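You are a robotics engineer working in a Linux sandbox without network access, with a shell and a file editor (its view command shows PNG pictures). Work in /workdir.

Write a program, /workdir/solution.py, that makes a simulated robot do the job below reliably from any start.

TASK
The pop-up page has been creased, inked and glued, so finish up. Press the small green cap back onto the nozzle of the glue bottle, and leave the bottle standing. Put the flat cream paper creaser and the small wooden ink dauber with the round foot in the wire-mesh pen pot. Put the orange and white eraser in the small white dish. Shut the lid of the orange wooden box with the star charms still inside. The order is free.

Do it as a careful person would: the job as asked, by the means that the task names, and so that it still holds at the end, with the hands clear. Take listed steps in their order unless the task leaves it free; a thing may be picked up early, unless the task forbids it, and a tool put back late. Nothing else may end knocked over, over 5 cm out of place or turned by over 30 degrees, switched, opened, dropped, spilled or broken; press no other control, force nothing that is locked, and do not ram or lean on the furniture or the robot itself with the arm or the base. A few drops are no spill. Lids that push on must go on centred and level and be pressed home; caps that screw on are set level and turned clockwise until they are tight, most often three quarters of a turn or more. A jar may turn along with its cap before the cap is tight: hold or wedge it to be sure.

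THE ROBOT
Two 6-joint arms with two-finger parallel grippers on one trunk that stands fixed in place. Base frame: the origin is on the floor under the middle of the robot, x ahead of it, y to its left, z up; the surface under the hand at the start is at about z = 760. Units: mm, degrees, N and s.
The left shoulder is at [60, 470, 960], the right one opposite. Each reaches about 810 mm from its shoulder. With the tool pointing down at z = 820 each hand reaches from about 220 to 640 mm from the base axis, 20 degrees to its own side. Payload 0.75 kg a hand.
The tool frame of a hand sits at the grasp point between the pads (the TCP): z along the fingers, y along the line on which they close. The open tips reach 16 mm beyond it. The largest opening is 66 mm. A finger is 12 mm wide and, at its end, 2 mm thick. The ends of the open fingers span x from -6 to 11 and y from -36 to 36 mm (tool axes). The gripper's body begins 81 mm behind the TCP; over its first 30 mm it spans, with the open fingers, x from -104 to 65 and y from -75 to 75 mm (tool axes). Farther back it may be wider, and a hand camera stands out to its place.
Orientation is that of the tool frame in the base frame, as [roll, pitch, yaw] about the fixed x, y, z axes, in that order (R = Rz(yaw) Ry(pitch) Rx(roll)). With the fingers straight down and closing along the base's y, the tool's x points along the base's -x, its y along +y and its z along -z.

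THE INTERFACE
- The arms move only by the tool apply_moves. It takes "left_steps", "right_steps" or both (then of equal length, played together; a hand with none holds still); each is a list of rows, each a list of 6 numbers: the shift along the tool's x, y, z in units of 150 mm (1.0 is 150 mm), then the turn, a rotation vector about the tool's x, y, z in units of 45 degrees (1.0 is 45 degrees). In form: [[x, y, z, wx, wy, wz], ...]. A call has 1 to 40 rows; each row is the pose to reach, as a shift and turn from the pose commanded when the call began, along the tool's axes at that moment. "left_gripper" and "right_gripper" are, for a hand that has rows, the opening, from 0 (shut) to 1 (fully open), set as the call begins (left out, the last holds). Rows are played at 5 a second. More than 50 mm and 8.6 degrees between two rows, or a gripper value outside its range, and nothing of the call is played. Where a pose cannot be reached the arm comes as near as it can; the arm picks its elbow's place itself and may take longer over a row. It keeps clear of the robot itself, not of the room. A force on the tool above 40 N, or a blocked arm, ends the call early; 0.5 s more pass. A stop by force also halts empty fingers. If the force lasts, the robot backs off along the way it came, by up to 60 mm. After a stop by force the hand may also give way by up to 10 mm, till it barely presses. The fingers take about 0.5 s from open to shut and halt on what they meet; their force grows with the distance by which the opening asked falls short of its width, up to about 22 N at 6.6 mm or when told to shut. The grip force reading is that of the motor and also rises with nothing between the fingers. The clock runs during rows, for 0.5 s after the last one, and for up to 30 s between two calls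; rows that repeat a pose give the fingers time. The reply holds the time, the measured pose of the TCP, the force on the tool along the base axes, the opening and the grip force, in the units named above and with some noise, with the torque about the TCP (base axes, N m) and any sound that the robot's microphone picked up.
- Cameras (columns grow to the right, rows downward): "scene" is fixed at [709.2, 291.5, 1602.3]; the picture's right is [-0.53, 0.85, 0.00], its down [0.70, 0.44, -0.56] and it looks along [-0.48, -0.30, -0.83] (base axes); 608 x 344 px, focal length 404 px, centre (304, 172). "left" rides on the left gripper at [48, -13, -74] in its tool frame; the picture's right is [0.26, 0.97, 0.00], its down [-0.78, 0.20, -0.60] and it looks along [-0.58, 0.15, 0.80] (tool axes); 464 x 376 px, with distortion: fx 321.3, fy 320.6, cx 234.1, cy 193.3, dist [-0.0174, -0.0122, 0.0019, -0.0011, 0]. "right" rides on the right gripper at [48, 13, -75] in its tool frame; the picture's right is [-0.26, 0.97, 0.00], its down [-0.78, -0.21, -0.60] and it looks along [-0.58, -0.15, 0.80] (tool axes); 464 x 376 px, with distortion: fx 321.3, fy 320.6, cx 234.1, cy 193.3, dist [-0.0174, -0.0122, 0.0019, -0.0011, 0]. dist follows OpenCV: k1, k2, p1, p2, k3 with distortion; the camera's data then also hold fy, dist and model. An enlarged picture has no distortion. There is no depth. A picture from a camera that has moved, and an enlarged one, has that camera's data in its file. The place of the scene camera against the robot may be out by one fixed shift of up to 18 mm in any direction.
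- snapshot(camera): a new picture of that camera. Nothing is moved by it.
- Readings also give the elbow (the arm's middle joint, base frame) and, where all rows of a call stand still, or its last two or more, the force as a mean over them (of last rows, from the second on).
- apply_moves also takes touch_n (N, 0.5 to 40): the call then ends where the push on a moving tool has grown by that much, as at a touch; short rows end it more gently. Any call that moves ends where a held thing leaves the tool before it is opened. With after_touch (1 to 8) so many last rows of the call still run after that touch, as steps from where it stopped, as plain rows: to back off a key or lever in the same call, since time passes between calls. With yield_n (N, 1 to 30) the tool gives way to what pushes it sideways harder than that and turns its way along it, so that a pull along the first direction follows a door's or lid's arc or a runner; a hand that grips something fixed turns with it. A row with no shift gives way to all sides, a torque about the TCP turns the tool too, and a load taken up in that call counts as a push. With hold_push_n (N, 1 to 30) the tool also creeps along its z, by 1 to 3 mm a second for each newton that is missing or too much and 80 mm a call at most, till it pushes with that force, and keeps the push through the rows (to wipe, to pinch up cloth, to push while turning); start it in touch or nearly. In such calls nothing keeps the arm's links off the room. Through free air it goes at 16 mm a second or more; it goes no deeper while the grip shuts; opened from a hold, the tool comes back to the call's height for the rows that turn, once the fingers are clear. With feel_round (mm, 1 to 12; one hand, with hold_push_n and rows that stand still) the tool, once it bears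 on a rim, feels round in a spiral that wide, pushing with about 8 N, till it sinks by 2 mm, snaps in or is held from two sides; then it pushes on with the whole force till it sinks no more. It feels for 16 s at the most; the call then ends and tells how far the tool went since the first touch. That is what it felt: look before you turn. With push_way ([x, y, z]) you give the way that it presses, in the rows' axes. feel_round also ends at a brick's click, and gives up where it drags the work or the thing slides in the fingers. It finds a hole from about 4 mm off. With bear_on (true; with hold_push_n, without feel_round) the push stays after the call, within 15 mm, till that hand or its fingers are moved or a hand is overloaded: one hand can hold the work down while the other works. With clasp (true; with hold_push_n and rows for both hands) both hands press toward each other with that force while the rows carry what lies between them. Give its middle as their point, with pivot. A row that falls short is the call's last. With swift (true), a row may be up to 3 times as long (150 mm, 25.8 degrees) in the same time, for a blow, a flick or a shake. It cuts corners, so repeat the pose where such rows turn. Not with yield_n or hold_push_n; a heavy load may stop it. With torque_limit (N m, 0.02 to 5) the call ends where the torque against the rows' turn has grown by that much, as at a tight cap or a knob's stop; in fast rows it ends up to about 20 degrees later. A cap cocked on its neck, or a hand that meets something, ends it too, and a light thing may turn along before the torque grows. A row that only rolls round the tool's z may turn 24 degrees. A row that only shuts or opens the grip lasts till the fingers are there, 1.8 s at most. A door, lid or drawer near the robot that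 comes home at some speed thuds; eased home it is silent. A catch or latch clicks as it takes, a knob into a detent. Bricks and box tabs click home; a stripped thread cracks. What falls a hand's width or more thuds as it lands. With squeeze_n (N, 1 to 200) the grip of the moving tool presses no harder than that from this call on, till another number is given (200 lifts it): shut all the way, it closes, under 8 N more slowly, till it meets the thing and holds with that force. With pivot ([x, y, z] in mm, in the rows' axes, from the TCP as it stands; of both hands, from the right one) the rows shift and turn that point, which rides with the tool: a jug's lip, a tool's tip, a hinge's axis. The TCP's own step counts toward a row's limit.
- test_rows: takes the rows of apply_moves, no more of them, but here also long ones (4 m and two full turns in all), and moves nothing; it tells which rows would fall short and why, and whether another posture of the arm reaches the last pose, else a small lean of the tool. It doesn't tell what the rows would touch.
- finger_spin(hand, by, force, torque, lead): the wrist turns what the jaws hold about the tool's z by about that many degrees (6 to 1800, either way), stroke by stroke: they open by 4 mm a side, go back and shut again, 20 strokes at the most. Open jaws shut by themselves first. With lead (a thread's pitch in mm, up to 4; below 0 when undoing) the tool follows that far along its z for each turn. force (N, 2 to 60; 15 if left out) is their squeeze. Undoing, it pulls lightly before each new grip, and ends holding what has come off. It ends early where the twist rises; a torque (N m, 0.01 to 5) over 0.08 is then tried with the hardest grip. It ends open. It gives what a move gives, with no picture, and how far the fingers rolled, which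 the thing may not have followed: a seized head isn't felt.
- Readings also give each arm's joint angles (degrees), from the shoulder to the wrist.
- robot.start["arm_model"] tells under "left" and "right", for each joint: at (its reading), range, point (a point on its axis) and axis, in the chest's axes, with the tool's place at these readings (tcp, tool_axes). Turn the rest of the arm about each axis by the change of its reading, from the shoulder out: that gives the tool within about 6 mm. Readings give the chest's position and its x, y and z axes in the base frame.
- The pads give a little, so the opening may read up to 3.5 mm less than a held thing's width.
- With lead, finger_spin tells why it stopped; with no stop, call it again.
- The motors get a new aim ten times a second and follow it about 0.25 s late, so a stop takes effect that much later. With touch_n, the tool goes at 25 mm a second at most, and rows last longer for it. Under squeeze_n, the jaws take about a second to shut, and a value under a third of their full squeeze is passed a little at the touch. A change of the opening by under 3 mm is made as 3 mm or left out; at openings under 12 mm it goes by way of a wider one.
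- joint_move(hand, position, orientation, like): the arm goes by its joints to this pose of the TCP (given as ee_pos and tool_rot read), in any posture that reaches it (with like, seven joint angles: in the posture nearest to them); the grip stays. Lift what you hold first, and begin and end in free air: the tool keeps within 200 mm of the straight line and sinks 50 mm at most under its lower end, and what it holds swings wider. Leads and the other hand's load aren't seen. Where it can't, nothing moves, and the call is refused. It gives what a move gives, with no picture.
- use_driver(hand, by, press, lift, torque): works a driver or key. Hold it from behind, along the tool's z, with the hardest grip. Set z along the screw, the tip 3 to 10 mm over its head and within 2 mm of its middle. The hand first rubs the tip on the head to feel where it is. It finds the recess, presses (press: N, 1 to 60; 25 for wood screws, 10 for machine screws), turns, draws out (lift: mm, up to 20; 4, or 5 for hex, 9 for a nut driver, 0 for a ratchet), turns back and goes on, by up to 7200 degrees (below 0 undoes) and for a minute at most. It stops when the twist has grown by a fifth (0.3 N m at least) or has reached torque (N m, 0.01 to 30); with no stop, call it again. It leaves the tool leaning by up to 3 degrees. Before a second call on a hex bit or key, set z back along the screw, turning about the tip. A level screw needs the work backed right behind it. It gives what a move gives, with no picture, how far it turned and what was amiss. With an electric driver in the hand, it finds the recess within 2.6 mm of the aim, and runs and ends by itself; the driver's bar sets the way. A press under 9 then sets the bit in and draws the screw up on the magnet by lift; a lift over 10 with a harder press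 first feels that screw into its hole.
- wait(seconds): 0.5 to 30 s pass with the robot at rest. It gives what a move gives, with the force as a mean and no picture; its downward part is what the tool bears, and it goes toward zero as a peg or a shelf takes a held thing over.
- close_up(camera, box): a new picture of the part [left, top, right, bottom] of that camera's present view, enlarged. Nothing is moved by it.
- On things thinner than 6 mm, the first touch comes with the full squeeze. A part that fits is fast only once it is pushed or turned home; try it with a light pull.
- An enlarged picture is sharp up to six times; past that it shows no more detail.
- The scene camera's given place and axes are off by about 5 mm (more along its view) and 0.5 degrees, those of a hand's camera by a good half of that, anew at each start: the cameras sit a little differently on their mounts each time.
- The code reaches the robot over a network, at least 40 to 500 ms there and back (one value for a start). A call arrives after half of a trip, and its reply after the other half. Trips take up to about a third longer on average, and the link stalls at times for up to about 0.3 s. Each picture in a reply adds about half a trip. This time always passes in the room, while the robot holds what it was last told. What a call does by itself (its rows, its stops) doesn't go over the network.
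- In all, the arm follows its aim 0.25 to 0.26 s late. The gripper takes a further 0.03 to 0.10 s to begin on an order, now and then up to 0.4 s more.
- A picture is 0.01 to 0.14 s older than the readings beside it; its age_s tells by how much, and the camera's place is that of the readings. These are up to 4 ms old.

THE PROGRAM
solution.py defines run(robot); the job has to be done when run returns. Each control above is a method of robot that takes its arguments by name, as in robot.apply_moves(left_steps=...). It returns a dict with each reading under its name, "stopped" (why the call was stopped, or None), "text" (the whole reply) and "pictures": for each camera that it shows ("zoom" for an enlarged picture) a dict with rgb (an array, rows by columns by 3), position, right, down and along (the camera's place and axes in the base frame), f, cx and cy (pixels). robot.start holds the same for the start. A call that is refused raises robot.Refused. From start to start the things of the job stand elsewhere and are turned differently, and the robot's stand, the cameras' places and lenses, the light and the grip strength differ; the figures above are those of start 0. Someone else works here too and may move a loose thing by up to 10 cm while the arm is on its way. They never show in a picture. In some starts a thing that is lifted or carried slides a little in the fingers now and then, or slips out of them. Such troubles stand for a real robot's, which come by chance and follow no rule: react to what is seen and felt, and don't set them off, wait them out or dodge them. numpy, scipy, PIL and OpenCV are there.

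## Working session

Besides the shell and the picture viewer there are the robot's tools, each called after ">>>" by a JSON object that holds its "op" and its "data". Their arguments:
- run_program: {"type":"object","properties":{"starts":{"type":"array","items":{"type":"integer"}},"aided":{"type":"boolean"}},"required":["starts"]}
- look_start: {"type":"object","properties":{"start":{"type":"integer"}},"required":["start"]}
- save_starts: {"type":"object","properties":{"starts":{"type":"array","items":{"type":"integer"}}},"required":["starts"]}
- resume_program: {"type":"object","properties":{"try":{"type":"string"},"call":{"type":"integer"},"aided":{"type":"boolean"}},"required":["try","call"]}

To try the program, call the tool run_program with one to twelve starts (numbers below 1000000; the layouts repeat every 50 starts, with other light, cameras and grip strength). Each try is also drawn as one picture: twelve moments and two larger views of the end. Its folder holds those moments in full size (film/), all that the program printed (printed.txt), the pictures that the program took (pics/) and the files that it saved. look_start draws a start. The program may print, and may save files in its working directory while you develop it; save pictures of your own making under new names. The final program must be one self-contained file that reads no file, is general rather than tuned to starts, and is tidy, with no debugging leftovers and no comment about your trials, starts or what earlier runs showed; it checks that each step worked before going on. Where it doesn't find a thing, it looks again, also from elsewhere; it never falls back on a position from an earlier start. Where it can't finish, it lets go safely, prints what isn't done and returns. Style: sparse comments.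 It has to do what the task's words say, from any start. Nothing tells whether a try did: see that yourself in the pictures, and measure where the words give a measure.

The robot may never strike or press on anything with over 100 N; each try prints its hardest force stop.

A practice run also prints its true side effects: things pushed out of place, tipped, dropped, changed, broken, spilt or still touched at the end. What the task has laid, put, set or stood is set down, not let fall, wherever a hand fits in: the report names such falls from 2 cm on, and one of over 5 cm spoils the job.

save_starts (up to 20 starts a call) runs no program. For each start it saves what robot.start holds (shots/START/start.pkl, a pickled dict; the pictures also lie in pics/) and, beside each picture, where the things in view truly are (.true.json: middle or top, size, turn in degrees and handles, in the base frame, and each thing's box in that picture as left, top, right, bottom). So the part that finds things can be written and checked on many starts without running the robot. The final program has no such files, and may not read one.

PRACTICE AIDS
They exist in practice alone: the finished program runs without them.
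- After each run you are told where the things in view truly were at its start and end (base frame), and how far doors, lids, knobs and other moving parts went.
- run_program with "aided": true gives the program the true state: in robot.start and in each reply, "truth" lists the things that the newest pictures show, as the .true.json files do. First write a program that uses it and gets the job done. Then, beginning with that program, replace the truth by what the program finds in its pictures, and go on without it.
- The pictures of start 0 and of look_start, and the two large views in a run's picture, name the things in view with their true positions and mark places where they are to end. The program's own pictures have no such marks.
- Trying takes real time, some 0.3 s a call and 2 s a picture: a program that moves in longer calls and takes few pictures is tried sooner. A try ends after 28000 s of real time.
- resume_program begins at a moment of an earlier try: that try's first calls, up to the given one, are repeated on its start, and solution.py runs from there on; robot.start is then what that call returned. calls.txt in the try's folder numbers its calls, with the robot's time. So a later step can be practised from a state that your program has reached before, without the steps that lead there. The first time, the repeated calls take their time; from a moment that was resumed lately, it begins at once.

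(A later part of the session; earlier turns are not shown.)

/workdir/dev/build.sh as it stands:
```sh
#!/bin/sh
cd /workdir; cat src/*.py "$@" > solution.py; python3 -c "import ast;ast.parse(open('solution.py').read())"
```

```bash
cd /workdir; cat src/70_job.py; cat dev/trace.py
```

```text
# ---------------------------------------------------------------- the job

class Hand(Arm):
    """An arm that knows what it holds, and how to move over the table."""

    load = in_hand = way = None

    def check(self, stopped):
        if self.load and self.width < 2.5:
            name, self.load = self.load.name, None
            raise Trouble(f'the {name} slipped out of the fingers')
        if stopped:
            raise Trouble(f'the arm stopped: {stopped}')

    def lifted(self, poses):
        bottom = lowest(poses, hand_spheres(self, OPENING))
        if self.load:
            bottom = np.minimum(bottom, lowest(poses @ self.in_hand, thing_spheres(self.load)))
        return lifted(self, poses, bottom)

    def travel(self, target):
        """Goes from one pose high over the table to another."""
        path = subdivide(np.array([self.joints, self.solve(target)]), 12)
        if np.abs(path[-1] - path[0]).max() > 3:
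            raised = self.solve(self.lifted(self.forward(path)))
            raised += 360 * np.round((path - raised) / 360)
            self.check(self.follow(np.clip(raised, *(self.limits + self.offsets[:, None] + [-4, 4]).T)[1:], 36))

    def go_to(self, x, y, z, heading, tilt):
        self.travel(shift(x, self.sign * y, z) @ aim(self.sign * heading, tilt))

    def along(self, way, step=20.0):
        self.check(self.follow(np.vstack([self.line(end, start) for start, end in zip([self.pose, *way], way)]), step))

    def arrive(self, target, sideways=1.0, vertical=3.0):
        self.settle(carry(target, FINGERTIPS[None])[0], FINGERTIPS, np.array([sideways, sideways, vertical]))

    def press_home(self, contact, point, depth, force):
        """Brings a point of the tool straight down on its place at the contact pose, and presses until something snaps."""
        goal = carry(contact, point[None])[0]
        # Sinking follows an arc about the shoulder, which is to pass over the goal at half the depth.
        outward = goal - self.shoulder
        self.settle(self.shoulder + unit(outward + depth * UP) * norm(outward + depth / 2 * UP), point, np.array([0.7, 0.7, 4]))
        for height in (9, -7):
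            self.check(self.sink(point, goal[2] + height))
            if not -4 < self.height(point) - goal[2] < max(height, 1) + 4.5:
                raise Trouble('the hand came down beside its aim')
        touch = self.height(point)
        self.press(contact, point, range(4, force + 1, 2), lambda: self.snapped or self.height(point) < touch - 4)

    def release(self, play):
        """Fingers that are wedged in something would lift it, so they give way and open higher up."""
        opening = self.width + play
        for _ in range(5):
            self.grip(opening, rows=5)
            if self.width > opening - 0.7:
                self.load = None
                return
            self.grip(self.width - 4)
            self.along([shift(z=5) @ self.pose], 5)
        raise Trouble('the fingers cannot open')

    def rise(self):
        """Goes back to a safe height by the way that it came."""
        if self.way is not None:
            higher = self.way[self.way[:, 2, 3] > self.pose[2, 3] + 3]
            if len(higher):
                self.along(higher, 15)
        if self.lifted(self.pose)[2, 3] > self.pose[2, 3] + 8:
            self.along([self.lifted(self.pose)])
        self.way = None
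        self.anchor()


class Job:
    def __init__(self, robot):
        self.refusal = robot.Refused
        self.arms = [Hand(robot, side) for side in ('left', 'right')]
        self.world = World(robot, self.arms)
        self.things = self.world.things

    def attempt(self, step, *arguments):
        """Whether the step succeeded within a few tries."""
        for _ in range(8):
            try:
                for arm in self.arms:
                    arm.rise()
                step(*arguments)
                return True
            except (Trouble, self.refusal, ValueError, cv2.error) as trouble:
                print(f'Setback: {trouble}.')
        return False

    def look_around(self):
        views = self.world.calibrate()
        for thing in self.things.values():
            self.world.identify(thing, views)
        for view in views:
            view.levels.clear()

    def holder(self, thing):
        return next((arm for arm in self.arms if arm.load is thing), None)

    def locate(self, thing):
        if thing.pose is None and not self.holder(thing):
            self.free_hands()
            if not self.world.look_for(thing):
                raise Trouble(f'the {thing.name} is nowhere to be seen')

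    def require_way(self, thing, cost):
        """Where there seems to be no way to a thing, it or its neighbours may have been misjudged."""
        if cost >= IMPOSSIBLE:
            self.world.look_for(thing)
            raise Trouble(f'there is no free way to the {thing.name}')

    def free_hands(self):
        for arm in self.arms:
            if arm.load:
                self.put(arm, Aside(arm.load, self.world))
                arm.rise()

    def park(self, *arms):
        for arm in arms:
            arm.go_to(*PARKING)

    def approach(self, arm, target, ways, cost, numbers):
        """Brings the hand to the standoff of the way that the numbers give, looking before each stage."""

        def plan():
            if cost(numbers[None])[0] >= IMPOSSIBLE:
                raise Trouble('the way is not free')
            return ways(numbers[None])[0]

        way = plan()
        self.park(*(other for other in self.arms if other is not arm))
        arm.travel(way[-1])
        for last in (False, True):
            seen = self.world.watch(arm, target)
            if last and not seen:
                target.pose = None
                raise Trouble(f'the {target.name} is not where it was')
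            if last and arm.load:
                self.world.inspect_load(arm)
            before, way = way, plan()
            if np.abs(as_vector(inverse(before[0]) @ way[0])).max() > 14:
                raise Trouble('something has shifted')
            arm.way = way
            arm.along(way[STANDOFF:STANDOFF + 1] if last else way[:STANDOFF - 1:-1])
        return way

    def reach_for(self, target, moves):
        """Brings the shut fingers to the standoff of the cheapest of the moves. Returns that move, its numbers and its way."""
        self.free_hands()
        cost, numbers, move = cheapest((*optimise(move.cost, move.LOW, move.HIGH), move) for move in moves)
        self.require_way(target, cost)
        move.arm.grip(0)
        return move, numbers, self.approach(move.arm, target, move.ways, move.cost, numbers)

    def shut_box(self):
        box = self.things['box']
        self.locate(box)
        if box.angle > Box.SHUT:
            stroke, numbers, way = self.reach_for(box, [LidStroke(arm, box, self.world) for arm in self.arms])
            arm = stroke.arm
            arm.along(way[STANDOFF - 1::-1], 12)
            arm.way = None
            arm.along(stroke.arcs(numbers[None])[0, -2::-1], 8)
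            arm.press(arm.pose, FINGERTIPS, [4, 8])
            arm.rise()
            self.world.measure_lid(self.world.inspect(arm, place(box.pose) + 30 * UP, 180))
        if box.angle > Box.SHUT:
            raise Trouble('the lid is still open')

    def plan_pick(self, goal):
        """The cost, the grasps and the numbers of the best grasp, of either hand, from which the goal can be reached."""

        def plan(arm, play):
            def cost(numbers):
                in_hand = inverse(grasps.poses(numbers[:, :4])[0]) @ goal.thing.pose
                return grasps.cost(numbers[:, :4]) + goal.cost(arm, numbers[:, 4:], in_hand)

            grasps = Grasps(arm, goal.thing, self.world, play)
            total, numbers = optimise(cost, grasps.LOW + goal.LOW, grasps.HIGH + goal.HIGH)
            return total, grasps, numbers[:4]

        plans = [plan(arm, 20) for arm in self.arms]
        if cheapest(plans)[0] > AWKWARD:
            plans += [plan(arm, 9) for arm in self.arms]
        return cheapest(plans)

    def pick(self, grasps, numbers):
        arm, thing = grasps.arm, grasps.thing
        arm.grip(grasps.opening)
        way = self.approach(arm, thing, grasps.ways, grasps.cost, numbers)
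        arm.along(way[STANDOFF - 1:0:-1], 12)
        arm.arrive(way[1])
        arm.along(way[:1], 5)
        arm.arrive(way[0], 1.2, 1.6)
        arm.grip(0, rows=5)
        if abs(arm.width - thing.width + 1) > 5:
            arm.grip(grasps.opening)
            thing.pose = None
            raise Trouble(f'the fingers missed the {thing.name}')
        in_hand = inverse(arm.pose) @ thing.pose
        off_centre = np.interp(numbers[3], [0, 1], carry(in_hand, thing.grips)[:, 1])
        arm.load, arm.in_hand, thing.pose = thing, shift(y=-off_centre) @ in_hand, None
        arm.rise()
        return arm

    def put(self, arm, goal):
        def cost(numbers):
            return goal.cost(arm, numbers, arm.in_hand)

        thing, (_, numbers) = arm.load, optimise(cost, goal.LOW, goal.HIGH)
        way = self.approach(arm, goal.target, lambda numbers: goal.ways(arm, numbers, arm.in_hand), cost, numbers)
        goal.insert(arm, way)
        arm.release(goal.RELEASE)
        thing.pose, thing.loose = arm.pose @ arm.in_hand, goal.target is None
        if thing.loose:
            thing.rest, thing.pose = thing.rests[0], goal.poses(numbers[None])[0][0]
        arm.along(way[1:STANDOFF + 1], 10)

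    def take(self, goal):
        """Picks the goal's thing up, by way of a free spot if it lies awkwardly. Returns the arm that holds it."""
        self.free_hands()
        cost, *grasp = self.plan_pick(goal)
        if cost > AWKWARD:
            detour, *first_grasp = self.plan_pick(Aside(goal.thing, self.world))
            if detour < min(cost - AWKWARD / 2, IMPOSSIBLE):
                self.pick(*first_grasp)
                self.free_hands()
                cost, *grasp = self.plan_pick(goal)
        self.require_way(goal.thing, cost)
        return self.pick(*grasp)

    def transfer(self, goal):
        thing = goal.thing
        self.locate(goal.target)
        arm = self.holder(thing)
        if goal.done or (thing.pose is None and arm is None and self.verify(goal)):
            return
        self.locate(thing)
        if arm is None or optimise(lambda numbers: goal.cost(arm, numbers, arm.in_hand), goal.LOW, goal.HIGH)[0] >= IMPOSSIBLE:
            arm = self.take(goal)
        self.put(arm, goal)
        arm.rise()
        if not self.verify(goal):
            raise Trouble(f'the {thing.name} is not in its place')

    def verify(self, goal):
        """Whether a look shows the thing in its place; if not, it counts as lost."""
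        self.free_hands()
        height, span, slant = goal.VIEW
        arm = min(self.arms, key=lambda arm: norm(place(arm.pose) - goal.target.middle))
        self.park(*(other for other in self.arms if other is not arm))
        goal.thing.pose, goal.thing.loose = None, False
        views = self.world.inspect(arm, place(goal.target.pose) + height * UP, span, slant)
        goal.done = self.world.track(goal.target, views) and goal.reached(views)
        if not goal.done:
            goal.thing.pose = None
        return goal.done

    def cap_bottle(self, goal):
        """A tight cap slides in the fingers before it snaps on; the shut fingertips then press on its top."""
        self.transfer(goal)
        if not any(arm.snapped for arm in self.arms):
            pokes = [Poke(arm, goal.target, goal.SEAT + goal.thing.size, self.world) for arm in self.arms]
            poke, numbers, way = self.reach_for(goal.target, pokes)
            goal.done = False
            goal.thing.pose = None
            poke.arm.press_home(way[0], poke.edge(numbers[1]), poke.DEPTH, 30)
            poke.arm.rise()
            if not (self.verify(goal) and poke.arm.snapped):
                raise Trouble('the cap has not snapped on')

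    def tasks(self):
        things, world = self.things, self.world
        return {
            'shut the lid of the box': (self.shut_box,),
            'put the eraser in the dish': (self.transfer, InDish(things['eraser'], things['dish'], world)),
            'press the cap onto the bottle': (self.cap_bottle, OnNozzle(things['cap'], things['bottle'], world)),
            'put the dauber in the pen pot': (self.transfer, StandingInPot(things['dauber'], things['pot'], world)),
            'put the creaser in the pen pot': (self.transfer, LeaningInPot(things['creaser'], things['pot'], world)),
        }


def run(robot):
    job = Job(robot)
    tasks = job.tasks()
    if job.attempt(job.look_around):
        for _ in range(2):
            tasks = {name: task for name, task in tasks.items() if not job.attempt(*task)}
    job.attempt(job.free_hands)
    job.attempt(job.park, *job.arms)
    print('Not done: ' + '; '.join(tasks) + '.' if tasks else 'All done.')


# dev only: tracing
import pickle, time, traceback, resource
np.set_printoptions(suppress=True, precision=1, linewidth=190)
_log = open('trace.txt', 'w')
def log(*a): _print(*a, file=_log, flush=True)
_print = print
def print(*a): _print(*a); log('PRINT', *a)
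TN = {'eraser':'eraser','dish':'trinket dish','bottle':'glue bottle','cap':'glue cap','dauber':'ink dauber','pot':'pen pot','creaser':'bone folder','box':'wooden trinket box'}
class Spy:
    def __init__(self, robot): self.robot = robot; self.start = robot.start; self.n = 0; self.last = robot.start; self.Refused = robot.Refused; self.truth = {}; SPY.append(self)
    def __getattr__(self, name):
        def call(**k):
            r = getattr(self.robot, name)(**k); self.n += 1
            for t in r.get('truth') or []:
                old = self.truth.get(t['name']); t['call'] = self.n; self.truth[t['name']] = t
                if old and t['name'] in TN.values() and norm(np.subtract(old['centre'], t['centre'])) > 4 and not any(a.load and TN[a.load.name] == t['name'] for a in ARMS):
                    log('   MOVED', t['name'], old['centre'], '@%d' % old['call'], t['centre'], 't%d' % t['tilt'], '@%d' % self.n)
            if name != 'close_up':
                self.last = r
                extra = [l for l in r['text'].split('\n') if l and not any(l.startswith(p) for p in ('left_', 'right_', 'time_s', 'chest', 'truth', 'left joints allow', 'right joints allow', 'stops so far', 'stopped in'))]
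                if r['stopped'] or any(l not in SEEN_LINES or 'heard' in l for l in extra):
                    SEEN_LINES.update(extra)
                    log('   call', self.n, name, r['stopped'], extra)
            return r
        return call
ARMS = []; SPY = []; SEEN_LINES = set()
def true(t):
    x = SPY[0].truth.get(TN[t.name])
    return 'true %s y%s t%s @%d' % (x['centre'], x['yaw'], x['tilt'], x['call']) if x else ''
def believed(t, pose):
    P = t.points; return '%s y%.0f t%.0f' % (carry(pose, (P.min(0) + P.max(0))[None]/2)[0], np.degrees(np.arctan2(pose[1, 0], pose[0, 0])), angle_between(pose[:3, 2], UP))
def say(arm, tag):
    r = arm.reply
    log('#%d' % arm.robot.n, tag, 't%.0f' % r['time_s'], arm.side, 'tip', carry(arm.pose, FINGERTIPS[None])[0], 'F', arm.reading('wrist_force'), 'w', arm.width)
def wrap(cls, name, after):
    f = getattr(cls, name)
    def g(self, *a, **k):
        r = f(self, *a, **k); after(self, r, *a); return r
    setattr(cls, name, g)
wrap(World, 'identify', lambda W, r, t, *a: log('identify', t.name, r, None if t.pose is None else believed(t, t.pose), '%.2f' % t.fit, getattr(t, 'angle', ''), true(t)))
wrap(World, 'calibrate', lambda W, r: log('calibrated; bare', W.bare, 'call', SPY[0].n, 'links', len(W.calibration.links), W.calibration.errors))
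wrap(World, 'measure_lid', lambda W, r, V: (log('lid', W.things['box'].angle, SPY[0].truth.get('trinket box lid')), len(V) < 5 and dump('lid', W.things['box'], W.things['box'].pose, V)))
wrap(Job, 'plan_pick', lambda J, r, goal, *a: log('plan', goal.thing.name, type(goal).__name__, '%.1f' % r[0], r[1].arm.side, r[2]))
wrap(Job, 'pick', lambda J, arm, *a: say(arm, 'picked'))
wrap(Job, 'approach', lambda J, way, arm, t, w, cost, u: log('   approach', u, 'cost %.1f' % cost(u[None])[0], 'q', arm.solve(way[0]).round(), 'tilt %.0f' % tilt_of(way[0])))
wrap(Job, 'put', lambda J, r, arm, goal: (say(arm, 'put'), log('   at', believed(goal.thing, goal.thing.pose))))
wrap(Hand, 'grip', lambda arm, r, *a: say(arm, 'grip %.0f' % a[0]))
wrap(Goal, 'coloured_area', lambda g, r, *a: log('   area', a[0], r))
for G in (InDish, StandingInPot, LeaningInPot, OnNozzle): wrap(G, 'reached', lambda g, r, V: (log('reached', g.thing.name, r, true(g.thing), '|', true(g.target)), dump('check', g.thing, g.thing.pose, V, g.target.pose)))
_dump = open('views.pkl', 'wb')
def dump(tag, t, pose, views, tool=None):
    pickle.dump(dict(tag=tag, name=t.name, pose=pose, rest=t.rest, fit=t.fit, tool=tool, call=SPY[0].n, truth=dict(SPY[0].truth),
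                     views=[dict(rgb=v.rgb, f=v.f, centre=v.centre, size=v.size, pose=v.pose, wood=v.camera.wood, cam=v.camera.name) for v in views]), _dump); _dump.flush()
_track = World.track
def track(self, t, views):
    p = t.pose; r = _track(self, t, views); d = place(t.pose) - place(p)
    log('   track', t.name, r, d, 'fit %.2f/%.2f' % (fit_of(t.parts, t.pose, views), t.fit), 'call', SPY[0].n, believed(t, t.pose), true(t))
    dump('track', t, t.pose, views)
    return r
World.track = track
_cp = World.check_places
def cp(self, views, ignored):
    P = {t: t.pose for t in self.things.values()}; _cp(self, views, ignored)
    for t, p in P.items():
        if t.pose is not p: log('   RELOCATED', t.name, place(t.pose) - place(p), 'fit %.2f/%.2f' % (fit_of(t.parts, t.pose, views), t.fit), 'call', SPY[0].n, believed(t, t.pose), true(t)); dump('moved', t, t.pose, views)
World.check_places = cp
_pics = World.pictures
def pics(self, *a): LAST[:] = V = _pics(self, *a); return V
World.pictures = pics; LAST = []
_insp = World.inspect_load
def insp(self, arm):
    h = arm.in_hand; _insp(self, arm); t = arm.load; f = lambda h: fit_of(t.shaded_parts, arm.pose @ h, LAST)
    log('   slid', as_vector(inverse(h) @ arm.in_hand), 'fit %.2f>%.2f' % (f(h), f(arm.in_hand)), 'call', arm.robot.n, believed(t, arm.pose @ arm.in_hand), true(t)); dump('load', t, arm.pose @ arm.in_hand, LAST, (arm.pose, h))
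World.inspect_load = insp
_inc = Calibration.include
def inc(self, view):
    arm = view.camera.arm; p = arm.pose; n = len(self.links); _inc(self, view)
    log('   include', len(self.links[-1][1]) if len(self.links) > n else 0, carry(arm.pose, FINGERTIPS[None])[0] - carry(p, FINGERTIPS[None])[0])
Calibration.include = inc
_run = run
def run(robot):
    t0 = time.time()
    try: _run(Spy(robot))
    except Exception: log(traceback.format_exc()); raise
    finally: log('END t%.0f' % SPY[0].last['time_s'], 'calls', SPY[0].n, 'real %.0f' % (time.time() - t0), 'cpu %.0f' % time.process_time(), 'MB', resource.getrusage(0).ru_maxrss // 1024)

_moves = open('moves.pkl', 'wb'); _play = Arm.play
def play(self, commands, **k):
    m, c = self.motors.copy(), self.command.copy(); r = _play(self, commands, **k); import sys
    pickle.dump(dict(side=self.side, m0=m, c0=c, m1=self.motors.copy(), c1=self.command.copy(), rows=np.array(commands), by=sys._getframe(1).f_code.co_name, off=self.offsets.copy(), call=SPY[0].n, F=self.reading('wrist_force'), stopped=r, wanted=sys._getframe(1).f_locals.get('wanted')), _moves); _moves.flush()
    return r
Arm.play = play

_sink = Arm.sink
def sink(self, p, h):
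    r = _sink(self, p, h); log('   sink to %.1f' % h, carry(self.pose, p[None])[0], 'F', self.reading('wrist_force')); return r
Arm.sink = sink
_press = Arm.press
def press(self, pose, p, forces, enough=lambda: False):
    rows = []
    def e():
        r = enough()
        if not r or not rows or rows[-1][-1] != '!': rows.append('%s F%.0f%s' % ((carry(self.pose, p[None])[0] - carry(pose, p[None])[0]).round(1).tolist(), self.reading('wrist_force')[2], '!' if r else ''))
        return r
    _press(self, pose, p, forces, e); log('   press', ' '.join(rows), 'snapped', self.snapped, 'z %.1f' % self.height(p))
Arm.press = press
wrap(Hand, '__init__', lambda arm, r, *a: ARMS.append(arm))
_check = Hand.check
def check(self, stopped):
    if stopped or (self.load and self.width < 2.5): say(self, 'STOP')
    _check(self, stopped)
Hand.check = check

_gone = World.is_gone
def gone(self, t, views):
    r = _gone(self, t, views)
    if LAST and views[0] is LAST[0]: log('   lastlook', t.name, r, 'sight %.2f' % agreement(t.parts, t.pose[None], views, 3)[1][0], 'ratio %.2f' % (refine(t.parts, t.pose, views, grains=FINE)[1] / t.fit)); dump('last', t, t.pose, views)
    return r
World.is_gone = gone

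_rel = Hand.release
def rel(self, play):
    w, n, t = self.width, self.robot.n, self.load; z = carry(self.pose, FINGERTIPS[None])[0, 2]
    self.robot.close_up(camera='scene', box=[0, 0, 608, 344]); before = true(t); _rel(self, play)
    log('RELEASE', t.name, 'calls', self.robot.n - n - 1, 'short %.1f' % (w + play - self.width), 'tip z %.1f' % z, 'tilt %.0f' % tilt_of(self.pose), before)
Hand.release = rel
```

```bash
cd /workdir; dev/build.sh dev/trace.py; wc -l solution.py
```

```text
1867 solution.py
```

>>> {"op": "run_program", "data": {"starts": [49,64,77,216], "aided": true}}

```text
start 49: the program ran to its end; ended at 524 s after 279 calls; force stops 0; side effects: none; picture: runs/042_start49/film.png
truly, at the start (base frame, mm): eraser middle [300.0, -229.0, 766.0], turned 178.0 degrees; trinket dish middle [274.0, 19.0, 773.0], turned -3.0 degrees; glue bottle middle [332.0, -171.0, 845.0], turned -52.0 degrees; ink dauber middle [386.0, 189.0, 795.0], turned -69.0 degrees; pen pot middle [403.0, 25.0, 809.0], turned -22.0 degrees; trinket box lid middle [480.0, -280.0, 821.0], turned to 110.0 degrees (shut 0.0, open 110.0); bone folder middle [287.0, 190.0, 763.0], turned 81.0 degrees; wooden trinket box middle [430.0, -280.0, 774.0], turned -90.0 degrees; star charm middle [423.0, -310.0, 765.0], turned -41.0 degrees; glue cap middle [450.0, -80.0, 771.0], turned -90.0 degrees; star charm middle [422.0, -252.0, 765.0], turned -81.0 degrees; star charm middle [438.0, -281.0, 765.0], turned -61.0 degrees; sailing boat chipboard shape middle [548.0, -17.0, 775.0], turned -90.0 degrees; seahorse chipboard shape middle [560.0, 49.0, 775.0], turned -90.0 degrees; lighthouse chipboard shape middle [562.0, 20.0, 775.0], turned -90.0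 degrees; kelp sticker middle [543.0, -204.0, 774.0], its own corners [[529.0, -175.0, 774.0], [529.0, -232.0, 774.0], [557.0, -232.0, 774.0], [557.0, -175.0, 774.0]], 100% lying open
truly, at the end (base frame, mm): eraser middle [273.0, 19.0, 771.0], turned -93.0 degrees; trinket dish middle [274.0, 19.0, 773.0], turned -3.0 degrees; glue bottle middle [332.0, -171.0, 845.0], turned -52.0 degrees; ink dauber middle [421.0, 27.0, 799.0], turned -159.0 degrees; pen pot middle [403.0, 25.0, 809.0], turned -22.0 degrees; trinket box lid middle [429.0, -280.0, 791.0], turned to -0.0 degrees (shut 0.0, open 110.0); bone folder middle [408.0, 19.0, 828.0], turned -7.0 degrees; glue cap middle [332.0, -171.0, 922.0], turned 17.0 degrees; wooden trinket box middle [429.0, -280.0, 774.0], turned -90.0 degrees
truly, parts that move: trinket box lid turns from 0 (shut) to 110 (open) degrees: 110 at the start, -0 to 110 on the way, -0 at the end; journal cover turns from 0 (shut) to 190 (open) degrees: -0 at the start, -0 to -0 on the way, -0 at the end; first journal insert turns from 0 (shut) to 180 (open) degrees: -0 at the start, -0 to -0 on the way, -0 at the end; second journal insert turns from 0 (shut) to 175 (open) degrees: -0 at the start, -0 to -0 on the way, -0 at the end; third journal insert turns from 0 (shut) to 160 (open) degrees: -0 at the start, -0 to -0 on the way, -0 at the end
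All done.

start 64: the program ran to its end; ended at 423 s after 279 calls; force stops 0; side effects: none; picture: runs/042_start64/film.png
truly, at the start (base frame, mm): eraser middle [299.0, -173.0, 766.0], turned 19.0 degrees; trinket dish middle [281.0, -22.0, 773.0], turned -116.0 degrees; glue bottle middle [419.0, -188.0, 845.0], turned 179.0 degrees; ink dauber middle [473.0, 145.0, 795.0], turned -20.0 degrees; pen pot middle [448.0, 34.0, 809.0], turned 82.0 degrees; trinket box lid middle [480.0, -280.0, 821.0], turned to 110.0 degrees (shut 0.0, open 110.0); bone folder middle [354.0, 142.0, 763.0], turned 101.0 degrees; glue cap middle [450.0, -80.0, 771.0], turned -90.0 degrees; star charm middle [422.0, -252.0, 765.0], turned -81.0 degrees; wooden trinket box middle [430.0, -280.0, 774.0], turned -90.0 degrees; star charm middle [439.0, -281.0, 765.0], turned -61.0 degrees; sailing boat chipboard shape middle [548.0, -17.0, 775.0], turned -90.0 degrees; star charm middle [423.0, -310.0, 765.0], turned -41.0 degrees; seahorse chipboard shape middle [560.0, 49.0, 775.0], turned -90.0 degrees; lighthouse chipboard shape middle [562.0, 20.0, 775.0], turned -90.0 degrees; kelp chipboard shape middle [550.0, -60.0, 775.0], turned -90.0 degrees
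truly, at the end (base frame, mm): eraser middle [281.0, -22.0, 771.0], turned 1.0 degrees; trinket dish middle [281.0, -22.0, 773.0], turned -116.0 degrees; glue bottle middle [419.0, -188.0, 845.0], turned 179.0 degrees; ink dauber middle [467.0, 23.0, 800.0], turned -63.0 degrees; pen pot middle [448.0, 34.0, 809.0], turned 82.0 degrees; trinket box lid middle [429.0, -281.0, 791.0], turned to -0.0 degrees (shut 0.0, open 110.0); bone folder middle [456.0, 32.0, 827.0], turned -15.0 degrees; glue cap middle [419.0, -188.0, 922.0], turned -118.0 degrees; wooden trinket box middle [429.0, -281.0, 774.0], turned -90.0 degrees
truly, parts that move: trinket box lid turns from 0 (shut) to 110 (open) degrees: 110 at the start, -0 to 110 on the way, -0 at the end; journal cover turns from 0 (shut) to 190 (open) degrees: -0 at the start, -0 to -0 on the way, -0 at the end; first journal insert turns from 0 (shut) to 180 (open) degrees: -0 at the start, -0 to -0 on the way, -0 at the end; second journal insert turns from 0 (shut) to 175 (open) degrees: -0 at the start, -0 to -0 on the way, -0 at the end; third journal insert turns from 0 (shut) to 160 (open) degrees: -0 at the start, -0 to -0 on the way, -0 at the end
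All done.

start 77: the program ran to its end; ended at 574 s after 352 calls; force stops 0; side effects: none; picture: runs/042_start77/film.png
truly, at the start (base frame, mm): eraser middle [268.0, -253.0, 766.0], turned -134.0 degrees; trinket dish middle [300.0, -69.0, 773.0], turned -115.0 degrees; glue bottle middle [455.0, -130.0, 845.0], turned 79.0 degrees; ink dauber middle [360.0, 237.0, 795.0], turned 44.0 degrees; pen pot middle [448.0, 13.0, 809.0], turned 162.0 degrees; trinket box lid middle [480.0, -280.0, 821.0], turned to 110.0 degrees (shut 0.0, open 110.0); bone folder middle [416.0, 133.0, 763.0], turned 33.0 degrees; star charm middle [422.0, -252.0, 765.0], turned -81.0 degrees; wooden trinket box middle [430.0, -280.0, 774.0], turned -90.0 degrees; star charm middle [438.0, -281.0, 765.0], turned -61.0 degrees; star charm middle [423.0, -310.0, 765.0], turned -41.0 degrees; glue cap middle [450.0, -80.0, 771.0], turned -90.0 degrees; kelp sticker middle [543.0, -204.0, 774.0], its own corners [[529.0, -175.0, 774.0], [529.0, -232.0, 774.0], [557.0, -232.0, 774.0], [557.0, -175.0, 774.0]], 100% lying open; fair winds sticker middle [576.0, -204.0, 774.0], its own corners [[564.0, -175.0, 774.0], [564.0, -232.0, 774.0], [588.0, -232.0, 774.0], [588.0, -175.0, 774.0]], 100% lying open; starfish sticker middle [571.0, -142.0, 774.0], its own corners [[551.0, -116.0, 774.0], [551.0, -168.0, 774.0], [601.0, -168.0, 774.0], [601.0, -116.0, 774.0]], 100% lying open; kelp chipboard shape middle [550.0, -61.0, 775.0], turned -90.0 degrees
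truly, at the end (base frame, mm): eraser middle [300.0, -69.0, 771.0], turned -101.0 degrees; trinket dish middle [300.0, -69.0, 773.0], turned -115.0 degrees; glue bottle middle [454.0, -130.0, 845.0], turned 79.0 degrees; ink dauber middle [464.0, -2.0, 800.0], turned 139.0 degrees; pen pot middle [448.0, 13.0, 809.0], turned 162.0 degrees; trinket box lid middle [429.0, -280.0, 791.0], turned to -0.0 degrees (shut 0.0, open 110.0); bone folder middle [456.0, 11.0, 827.0], turned -28.0 degrees; wooden trinket box middle [430.0, -280.0, 774.0], turned -90.0 degrees; glue cap middle [454.0, -130.0, 922.0], turned -3.0 degrees
truly, parts that move: trinket box lid turns from 0 (shut) to 110 (open) degrees: 110 at the start, -0 to 110 on the way, -0 at the end; journal cover turns from 0 (shut) to 190 (open) degrees: -0 at the start, -0 to -0 on the way, -0 at the end; first journal insert turns from 0 (shut) to 180 (open) degrees: -0 at the start, -0 to -0 on the way, -0 at the end; second journal insert turns from 0 (shut) to 175 (open) degrees: -0 at the start, -0 to -0 on the way, -0 at the end; third journal insert turns from 0 (shut) to 160 (open) degrees: -0 at the start, -0 to -0 on the way, -0 at the end
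Setback: something has shifted.
Setback: the creaser slipped out of the fingers.
All done.

start 216: the program ran to its end; ended at 594 s after 296 calls; force stops 0; side effects: none; picture: runs/042_start216/film.png
truly, at the start (base frame, mm): eraser middle [368.0, -242.0, 766.0], turned 20.0 degrees; trinket dish middle [320.0, -123.0, 773.0], turned -179.0 degrees; glue bottle middle [484.0, -163.0, 845.0], turned 117.0 degrees; ink dauber middle [476.0, 122.0, 795.0], turned 9.0 degrees; pen pot middle [485.0, 4.0, 809.0], turned 45.0 degrees; trinket box lid middle [530.0, -280.0, 821.0], turned to 110.0 degrees (shut 0.0, open 110.0); bone folder middle [365.0, 157.0, 763.0], turned -44.0 degrees; glue cap middle [500.0, -80.0, 771.0], turned -90.0 degrees; seahorse chipboard shape middle [610.0, 49.0, 775.0], turned -90.0 degrees; sailing boat chipboard shape middle [598.0, -17.0, 775.0], turned -90.0 degrees; lighthouse chipboard shape middle [612.0, 20.0, 775.0], turned -90.0 degrees; kelp chipboard shape middle [600.0, -61.0, 775.0], turned -90.0 degrees; wooden trinket box middle [480.0, -280.0, 774.0], turned -90.0 degrees; star charm middle [473.0, -310.0, 765.0], turned -41.0 degrees; star charm middle [472.0, -252.0, 765.0], turned -81.0 degrees; star charm middle [488.0, -281.0, 765.0], turned -61.0 degrees
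truly, at the end (base frame, mm): eraser middle [320.0, -123.0, 771.0], turned -10.0 degrees; trinket dish middle [320.0, -123.0, 773.0], turned -179.0 degrees; glue bottle middle [484.0, -163.0, 845.0], turned 117.0 degrees; ink dauber middle [491.0, -15.0, 800.0], turned -17.0 degrees; pen pot middle [485.0, 6.0, 809.0], turned 44.0 degrees; trinket box lid middle [479.0, -280.0, 791.0], turned to -0.0 degrees (shut 0.0, open 110.0); bone folder middle [484.0, -2.0, 826.0], turned -77.0 degrees; glue cap middle [484.0, -163.0, 922.0], turned -178.0 degrees; wooden trinket box middle [479.0, -280.0, 774.0], turned -90.0 degrees
truly, parts that move: trinket box lid turns from 0 (shut) to 110 (open) degrees: 110 at the start, -0 to 110 on the way, -0 at the end; journal cover turns from 0 (shut) to 190 (open) degrees: -0 at the start, -0 to -0 on the way, -0 at the end; first journal insert turns from 0 (shut) to 180 (open) degrees: -0 at the start, -0 to -0 on the way, -0 at the end; second journal insert turns from 0 (shut) to 175 (open) degrees: -0 at the start, -0 to -0 on the way, -0 at the end; third journal insert turns from 0 (shut) to 160 (open) degrees: -0 at the start, -0 to -0 on the way, -0 at the end
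Setback: something has shifted.
All done.
```

```bash
cd /workdir; grep RELEASE runs/042_start*/trace.txt; grep -n -B12 -A12 'slipped' runs/042_start77/trace.txt | cut -c1-220
```

```text
runs/042_start216/trace.txt:RELEASE eraser calls 1 short 0.0 tip z 768.4 tilt 4 true [320.0, -123.0, 772.0] y-10.0 t0 @130
runs/042_start216/trace.txt:RELEASE cap calls 1 short 0.0 tip z 919.7 tilt 11 true [483.0, -163.0, 922.0] y-178.0 t1 @175
runs/042_start216/trace.txt:RELEASE dauber calls 1 short 0.0 tip z 831.7 tilt 27 true [494.0, -8.0, 811.0] y-13.0 t1 @227
runs/042_start216/trace.txt:RELEASE creaser calls 1 short 0.0 tip z 876.5 tilt 66 true [481.0, 13.0, 838.0] y-82.0 t69 @288
runs/042_start49/trace.txt:RELEASE eraser calls 1 short 0.0 tip z 769.1 tilt 17 true [273.0, 18.0, 772.0] y-93.0 t1 @134
runs/042_start49/trace.txt:RELEASE cap calls 1 short 0.2 tip z 918.2 tilt 9 true [333.0, -170.0, 922.0] y17.0 t1 @178
runs/042_start49/trace.txt:RELEASE dauber calls 1 short 0.1 tip z 832.3 tilt 8 true [407.0, 24.0, 810.0] y-166.0 t1 @225
runs/042_start49/trace.txt:RELEASE creaser calls 1 short 0.0 tip z 873.2 tilt 60 true [385.0, 24.0, 839.0] y-8.0 t85 @271
runs/042_start64/trace.txt:RELEASE eraser calls 1 short -0.1 tip z 769.2 tilt 3 true [281.0, -23.0, 773.0] y3.0 t0 @131
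runs/042_start64/trace.txt:RELEASE cap calls 1 short 0.0 tip z 921.0 tilt 11 true [419.0, -188.0, 922.0] y-118.0 t1 @183
runs/042_start64/trace.txt:RELEASE dauber calls 1 short -0.1 tip z 830.4 tilt 18 true [458.0, 30.0, 809.0] y-59.0 t2 @231
runs/042_start64/trace.txt:RELEASE creaser calls 1 short 0.0 tip z 898.1 tilt 57 true [436.0, 36.0, 838.0] y-16.0 t79 @271
runs/042_start77/trace.txt:RELEASE eraser calls 1 short 0.0 tip z 770.1 tilt 5 true [300.0, -70.0, 773.0] y-101.0 t0 @144
runs/042_start77/trace.txt:RELEASE cap calls 1 short 0.0 tip z 921.1 tilt 5 true [455.0, -129.0, 922.0] y-3.0 t1 @195
runs/042_start77/trace.txt:RELEASE dauber calls 1 short 0.1 tip z 829.6 tilt 19 true [457.0, 6.0, 810.0] y138.0 t1 @239
runs/042_start77/trace.txt:RELEASE creaser calls 1 short 0.0 tip z 878.1 tilt 65 true [436.0, 20.0, 839.0] y-30.0 t81 @344
108-   area wooden 944
109-reached dauber True true [456.0, 6.0, 799.0] y138.0 t0 @247 | true [448.0, 13.0, 809.0] y162.0 t0 @247
110-plan creaser LeaningInPot 5.0 left [-81.8 -22.7   0.    0.7]
111-#248 grip 40 t404 left tip [ 235.   471.4 1064.2] F [7.6 0.2 2.9] w 39.7
112-   include 35 [ 0.  -0.1 -0.3]
113-   track creaser True [-0.1 -0.3  0. ] fit 0.68/0.78 call 252 [417.8 127.9 763.5] y33 t0 true [416.0, 133.0, 763.0] y33.0 t0 @252
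114-   include 17 [-0.1 -0.4 -0. ]
115-   track creaser True [-0.5  0.1  0. ] fit 0.43/0.78 call 256 [417.3 128.  763.5] y33 t0 true [416.0, 133.0, 763.0] y33.0 t0 @256
116-   approach [-81.8 -22.7   0.    0.7] cost 0.9 q [-31. -27.  55. -21.  74. -55.] tilt 23
117-#269 grip 0 t430 left tip [449.4 149.8 762.6] F [-0.9  4.7 11. ] w 18.8
118-   call 270 apply_moves stopped in row 9 (left hand): the held thing left the tool; the commanded pose is now the measured one []
119-#270 STOP t433 left tip [464.6 160.9 864.4] F [ 4.9 -3.   1.6] w 0.0
120:PRINT Setback: the creaser slipped out of the fingers.
121-#273 grip 66 t438 left tip [464.2 160.9 959.5] F [-20.3  11.1  -6.2] w 65.9
122-   track pot True [ 0.  -0.2  0. ] fit 0.58/0.57 call 277 [447.6   7.6 809. ] y0 t0 true [448.0, 13.0, 809.0] y162.0 t0 @277
123-reached creaser False true [429.0, 152.0, 763.0] y42.0 t0 @277 | true [448.0, 13.0, 809.0] y162.0 t0 @277
124-#283 grip 66 t449 left tip [ 236.   470.2 1063.6] F [ 8.2 -1.4  5.3] w 65.9
125-#295 grip 66 t470 right tip [ 232.  -471.7 1063.7] F [0.4 0.1 0.2] w 65.9
126-identify creaser True [430.2 146.5 763.5] y41 t0 0.83  true [429.0, 152.0, 763.0] y42.0 t0 @306
127-plan creaser LeaningInPot 7.8 left [-25.8 -15.1   0.1   0.7]
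128-#307 grip 40 t509 left tip [ 233.2  470.  1063.6] F [ 1.8  0.4 -0.6] w 39.8
129-   include 17 [ 0.  0. -0.]
130-   track creaser True [ 0.1 -0.1  0. ] fit 0.59/0.83 call 311 [430.3 146.4 763.5] y41 t0 true [429.0, 152.0, 763.0] y42.0 t0 @311
131-   include 10 [ 0.  -0.   0.1]
132-   track creaser True [-0.6 -0.6  0. ] fit 0.43/0.83 call 315 [429.7 145.9 763.5] y41 t0 true [429.0, 152.0, 763.0] y42.0 t0 @315
```

```bash
cd /workdir; dev/build.sh; cp solution.py dev/final_v3.py; wc -l solution.py; md5sum solution.py; grep -n -i -E 'truth|pickle|open\(|dev only|trace' solution.py
```

```text
1739 solution.py
f5ecf129aec313f5c28034701af91aa0  solution.py
```

>>> {"op": "run_program", "data": {"starts": [349,342,301,313,327]}}

```text
start 349: the program ran to its end; ended at 505 s after 291 calls; force stops 1, the hardest at 54 N; side effects: none; picture: runs/043_start349/film.png
truly, at the start (base frame, mm): eraser middle [300.0, -229.0, 766.0], turned 178.0 degrees; trinket dish middle [274.0, 19.0, 773.0], turned -3.0 degrees; glue bottle middle [332.0, -171.0, 845.0], turned -52.0 degrees; ink dauber middle [386.0, 189.0, 795.0], turned -69.0 degrees; pen pot middle [403.0, 25.0, 809.0], turned -22.0 degrees; trinket box lid middle [480.0, -280.0, 821.0], turned to 110.0 degrees (shut 0.0, open 110.0); bone folder middle [287.0, 190.0, 763.0], turned 81.0 degrees; glue cap middle [450.0, -80.0, 771.0], turned -90.0 degrees; wooden trinket box middle [430.0, -280.0, 774.0], turned -90.0 degrees; star charm middle [422.0, -252.0, 765.0], turned -81.0 degrees; star charm middle [423.0, -310.0, 765.0], turned -41.0 degrees; star charm middle [438.0, -281.0, 765.0], turned -61.0 degrees; seahorse chipboard shape middle [560.0, 49.0, 775.0], turned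 -90.0 degrees; sailing boat chipboard shape middle [548.0, -17.0, 775.0], turned -90.0 degrees; lighthouse chipboard shape middle [562.0, 20.0, 775.0], turned -90.0 degrees; kelp chipboard shape middle [550.0, -61.0, 775.0], turned -90.0 degrees
truly, at the end (base frame, mm): eraser middle [274.0, 19.0, 771.0], turned 165.0 degrees; trinket dish middle [274.0, 19.0, 773.0], turned -3.0 degrees; glue bottle middle [332.0, -171.0, 845.0], turned -52.0 degrees; ink dauber middle [400.0, 3.0, 800.0], turned -143.0 degrees; pen pot middle [403.0, 25.0, 809.0], turned -22.0 degrees; trinket box lid middle [429.0, -280.0, 791.0], turned to -0.0 degrees (shut 0.0, open 110.0); bone folder middle [398.0, 17.0, 827.0], turned -101.0 degrees; glue cap middle [332.0, -171.0, 922.0], turned -28.0 degrees; wooden trinket box middle [430.0, -280.0, 774.0], turned -90.0 degrees
truly, parts that move: trinket box lid turns from 0 (shut) to 110 (open) degrees: 110 at the start, -0 to 110 on the way, -0 at the end; journal cover turns from 0 (shut) to 190 (open) degrees: -0 at the start, -0 to -0 on the way, -0 at the end; first journal insert turns from 0 (shut) to 180 (open) degrees: -0 at the start, -0 to -0 on the way, -0 at the end; second journal insert turns from 0 (shut) to 175 (open) degrees: -0 at the start, -0 to -0 on the way, -0 at the end; third journal insert turns from 0 (shut) to 160 (open) degrees: -0 at the start, -0 to -0 on the way, -0 at the end
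Setback: something has shifted.
All done.

start 342: the program ran to its end; ended at 490 s after 279 calls; force stops 0; side effects: none; picture: runs/043_start342/film.png
truly, at the start (base frame, mm): eraser middle [351.0, -106.0, 766.0], turned -61.0 degrees; trinket dish middle [364.0, 56.0, 773.0], turned 114.0 degrees; glue bottle middle [502.0, -86.0, 845.0], turned 38.0 degrees; ink dauber middle [506.0, 315.0, 795.0], turned 171.0 degrees; pen pot middle [502.0, 152.0, 809.0], turned -89.0 degrees; trinket box lid middle [530.0, -180.0, 821.0], turned to 110.0 degrees (shut 0.0, open 110.0); bone folder middle [358.0, 315.0, 763.0], turned 138.0 degrees; star charm middle [472.0, -152.0, 765.0], turned -81.0 degrees; wooden trinket box middle [480.0, -180.0, 774.0], turned -90.0 degrees; star charm middle [489.0, -181.0, 765.0], turned -61.0 degrees; star charm middle [473.0, -210.0, 765.0], turned -41.0 degrees; glue cap middle [500.0, 20.0, 771.0], turned -90.0 degrees; kelp sticker middle [593.0, -104.0, 774.0], its own corners [[579.0, -75.0, 774.0], [579.0, -132.0, 774.0], [607.0, -132.0, 774.0], [607.0, -75.0, 774.0]], 100% lying open; sailing boat chipboard shape middle [598.0, 83.0, 775.0], turned -90.0 degrees; seahorse chipboard shape middle [610.0, 149.0, 775.0], turned -90.0 degrees; lighthouse chipboard shape middle [612.0, 120.0, 775.0], turned -90.0 degrees
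truly, at the end (base frame, mm): eraser middle [365.0, 56.0, 771.0], turned -120.0 degrees; trinket dish middle [364.0, 56.0, 773.0], turned 114.0 degrees; glue bottle middle [502.0, -86.0, 845.0], turned 38.0 degrees; ink dauber middle [518.0, 166.0, 800.0], turned 107.0 degrees; pen pot middle [502.0, 152.0, 809.0], turned -89.0 degrees; trinket box lid middle [479.0, -180.0, 791.0], turned to -0.0 degrees (shut 0.0, open 110.0); bone folder middle [510.0, 153.0, 826.0], turned 27.0 degrees
truly, parts that move: trinket box lid turns from 0 (shut) to 110 (open) degrees: 110 at the start, -0 to 110 on the way, -0 at the end; journal cover turns from 0 (shut) to 190 (open) degrees: -0 at the start, -0 to -0 on the way, -0 at the end; first journal insert turns from 0 (shut) to 180 (open) degrees: -0 at the start, -0 to -0 on the way, -0 at the end; second journal insert turns from 0 (shut) to 175 (open) degrees: -0 at the start, -0 to -0 on the way, -0 at the end; third journal insert turns from 0 (shut) to 160 (open) degrees: -0 at the start, -0 to -0 on the way, -0 at the end; stapler arm turns from 0 (shut) to 7 (open) degrees: -0 at the start, -0 to -0 on the way, -0 at the end
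All done.

start 301: the program ran to its end; ended at 516 s after 282 calls; force stops 0; side effects: none; picture: runs/043_start301/film.png
truly, at the start (base frame, mm): eraser middle [342.0, -155.0, 766.0], turned 113.0 degrees; trinket dish middle [278.0, 53.0, 773.0], turned -103.0 degrees; glue bottle middle [449.0, -51.0, 845.0], turned -98.0 degrees; ink dauber middle [470.0, 372.0, 795.0], turned 62.0 degrees; pen pot middle [444.0, 143.0, 809.0], turned 158.0 degrees; trinket box lid middle [480.0, -180.0, 821.0], turned to 110.0 degrees (shut 0.0, open 110.0); bone folder middle [357.0, 369.0, 763.0], turned -174.0 degrees; star charm middle [422.0, -152.0, 765.0], turned -81.0 degrees; wooden trinket box middle [430.0, -180.0, 774.0], turned -90.0 degrees; star charm middle [423.0, -210.0, 765.0], turned -41.0 degrees; star charm middle [439.0, -181.0, 765.0], turned -61.0 degrees; glue cap middle [450.0, 20.0, 771.0], turned -90.0 degrees; kelp sticker middle [543.0, -104.0, 774.0], its own corners [[529.0, -75.0, 774.0], [529.0, -132.0, 774.0], [557.0, -132.0, 774.0], [557.0, -75.0, 774.0]], 100% lying open; fair winds sticker middle [576.0, -104.0, 774.0], its own corners [[564.0, -75.0, 774.0], [564.0, -132.0, 774.0], [588.0, -132.0, 774.0], [588.0, -75.0, 774.0]], 100% lying open; starfish sticker middle [571.0, -42.0, 774.0], its own corners [[551.0, -16.0, 774.0], [551.0, -68.0, 774.0], [601.0, -68.0, 774.0], [601.0, -16.0, 774.0]], 100% lying open; kelp chipboard shape middle [550.0, 40.0, 775.0], turned -90.0 degrees
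truly, at the end (base frame, mm): eraser middle [278.0, 53.0, 771.0], turned 47.0 degrees; trinket dish middle [278.0, 53.0, 773.0], turned -103.0 degrees; glue bottle middle [449.0, -51.0, 845.0], turned -98.0 degrees; ink dauber middle [441.0, 121.0, 800.0], turned -44.0 degrees; pen pot middle [444.0, 143.0, 809.0], turned 158.0 degrees; trinket box lid middle [428.0, -181.0, 791.0], turned to -0.0 degrees (shut 0.0, open 110.0); bone folder middle [444.0, 135.0, 826.0], turned -84.0 degrees
truly, parts that move: trinket box lid turns from 0 (shut) to 110 (open) degrees: 110 at the start, -0 to 110 on the way, -0 at the end; journal cover turns from 0 (shut) to 190 (open) degrees: -0 at the start, -0 to -0 on the way, -0 at the end; first journal insert turns from 0 (shut) to 180 (open) degrees: -0 at the start, -0 to -0 on the way, -0 at the end; second journal insert turns from 0 (shut) to 175 (open) degrees: -0 at the start, -0 to -0 on the way, -0 at the end; stapler arm turns from 0 (shut) to 7 (open) degrees: -0 at the start, -0 to -0 on the way, -0 at the end; third journal insert turns from 0 (shut) to 160 (open) degrees: -0 at the start, -0 to -0 on the way, -0 at the end
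All done.

start 313: the program ran to its end; ended at 524 s after 321 calls; force stops 0; side effects: none; picture: runs/043_start313/film.png
truly, at the start (base frame, mm): eraser middle [313.0, -75.0, 766.0], turned 164.0 degrees; trinket dish middle [273.0, 97.0, 773.0], turned -173.0 degrees; glue bottle middle [451.0, -87.0, 845.0], turned -15.0 degrees; ink dauber middle [468.0, 276.0, 795.0], turned 92.0 degrees; pen pot middle [437.0, 90.0, 809.0], turned -44.0 degrees; trinket box lid middle [480.0, -230.0, 821.0], turned to 110.0 degrees (shut 0.0, open 110.0); bone folder middle [320.0, 312.0, 763.0], turned -109.0 degrees; glue cap middle [450.0, -30.0, 771.0], turned -90.0 degrees; sailing boat chipboard shape middle [548.0, 33.0, 775.0], turned -90.0 degrees; seahorse chipboard shape middle [560.0, 99.0, 775.0], turned -90.0 degrees; lighthouse chipboard shape middle [562.0, 70.0, 775.0], turned -90.0 degrees; kelp chipboard shape middle [550.0, -11.0, 775.0], turned -90.0 degrees; star charm middle [422.0, -202.0, 765.0], turned -81.0 degrees; wooden trinket box middle [430.0, -230.0, 774.0], turned -90.0 degrees; star charm middle [439.0, -231.0, 765.0], turned -61.0 degrees; star charm middle [423.0, -260.0, 765.0], turned -41.0 degrees
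truly, at the end (base frame, mm): eraser middle [273.0, 97.0, 771.0], turned 39.0 degrees; trinket dish middle [273.0, 97.0, 773.0], turned -173.0 degrees; glue bottle middle [451.0, -87.0, 845.0], turned -16.0 degrees; ink dauber middle [423.0, 80.0, 802.0], turned -88.0 degrees; pen pot middle [437.0, 90.0, 809.0], turned -44.0 degrees; trinket box lid middle [429.0, -230.0, 791.0], turned to -0.0 degrees (shut 0.0, open 110.0); bone folder middle [435.0, 81.0, 826.0], turned -112.0 degrees; wooden trinket box middle [430.0, -230.0, 774.0], turned -90.0 degrees
truly, parts that move: trinket box lid turns from 0 (shut) to 110 (open) degrees: 110 at the start, -0 to 110 on the way, -0 at the end; journal cover turns from 0 (shut) to 190 (open) degrees: -0 at the start, -0 to -0 on the way, -0 at the end; first journal insert turns from 0 (shut) to 180 (open) degrees: -0 at the start, -0 to -0 on the way, -0 at the end; second journal insert turns from 0 (shut) to 175 (open) degrees: -0 at the start, -0 to -0 on the way, -0 at the end; third journal insert turns from 0 (shut) to 160 (open) degrees: -0 at the start, -0 to -0 on the way, -0 at the end
Setback: the way is not free.
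All done.

start 327: the program ran to its end; ended at 492 s after 276 calls; force stops 0; side effects: none; picture: runs/043_start327/film.png
truly, at the start (base frame, mm): eraser middle [268.0, -253.0, 766.0], turned -134.0 degrees; trinket dish middle [300.0, -69.0, 773.0], turned -115.0 degrees; glue bottle middle [455.0, -130.0, 845.0], turned 79.0 degrees; ink dauber middle [360.0, 237.0, 795.0], turned 44.0 degrees; pen pot middle [448.0, 13.0, 809.0], turned 162.0 degrees; trinket box lid middle [480.0, -280.0, 821.0], turned to 110.0 degrees (shut 0.0, open 110.0); bone folder middle [416.0, 133.0, 763.0], turned 33.0 degrees; glue cap middle [450.0, -80.0, 771.0], turned -90.0 degrees; sailing boat chipboard shape middle [548.0, -17.0, 775.0], turned -90.0 degrees; star charm middle [422.0, -252.0, 765.0], turned -81.0 degrees; wooden trinket box middle [430.0, -280.0, 774.0], turned -90.0 degrees; seahorse chipboard shape middle [560.0, 49.0, 775.0], turned -90.0 degrees; kelp chipboard shape middle [550.0, -61.0, 775.0], turned -90.0 degrees; lighthouse chipboard shape middle [562.0, 20.0, 775.0], turned -90.0 degrees; star charm middle [438.0, -281.0, 765.0], turned -61.0 degrees; star charm middle [423.0, -310.0, 765.0], turned -41.0 degrees
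truly, at the end (base frame, mm): eraser middle [300.0, -69.0, 771.0], turned 149.0 degrees; trinket dish middle [300.0, -69.0, 773.0], turned -114.0 degrees; glue bottle middle [455.0, -130.0, 845.0], turned 79.0 degrees; ink dauber middle [440.0, -8.0, 800.0], turned -23.0 degrees; pen pot middle [448.0, 13.0, 809.0], turned 162.0 degrees; trinket box lid middle [429.0, -280.0, 791.0], turned to -0.0 degrees (shut 0.0, open 110.0); bone folder middle [445.0, 5.0, 826.0], turned -109.0 degrees; wooden trinket box middle [430.0, -280.0, 774.0], turned -90.0 degrees; glue cap middle [455.0, -130.0, 922.0], turned 30.0 degrees
truly, parts that move: trinket box lid turns from 0 (shut) to 110 (open) degrees: 110 at the start, -0 to 110 on the way, -0 at the end; journal cover turns from 0 (shut) to 190 (open) degrees: -0 at the start, -0 to -0 on the way, -0 at the end; first journal insert turns from 0 (shut) to 180 (open) degrees: -0 at the start, -0 to -0 on the way, -0 at the end; second journal insert turns from 0 (shut) to 175 (open) degrees: -0 at the start, -0 to -0 on the way, -0 at the end; third journal insert turns from 0 (shut) to 160 (open) degrees: -0 at the start, -0 to -0 on the way, -0 at the end
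All done.
```

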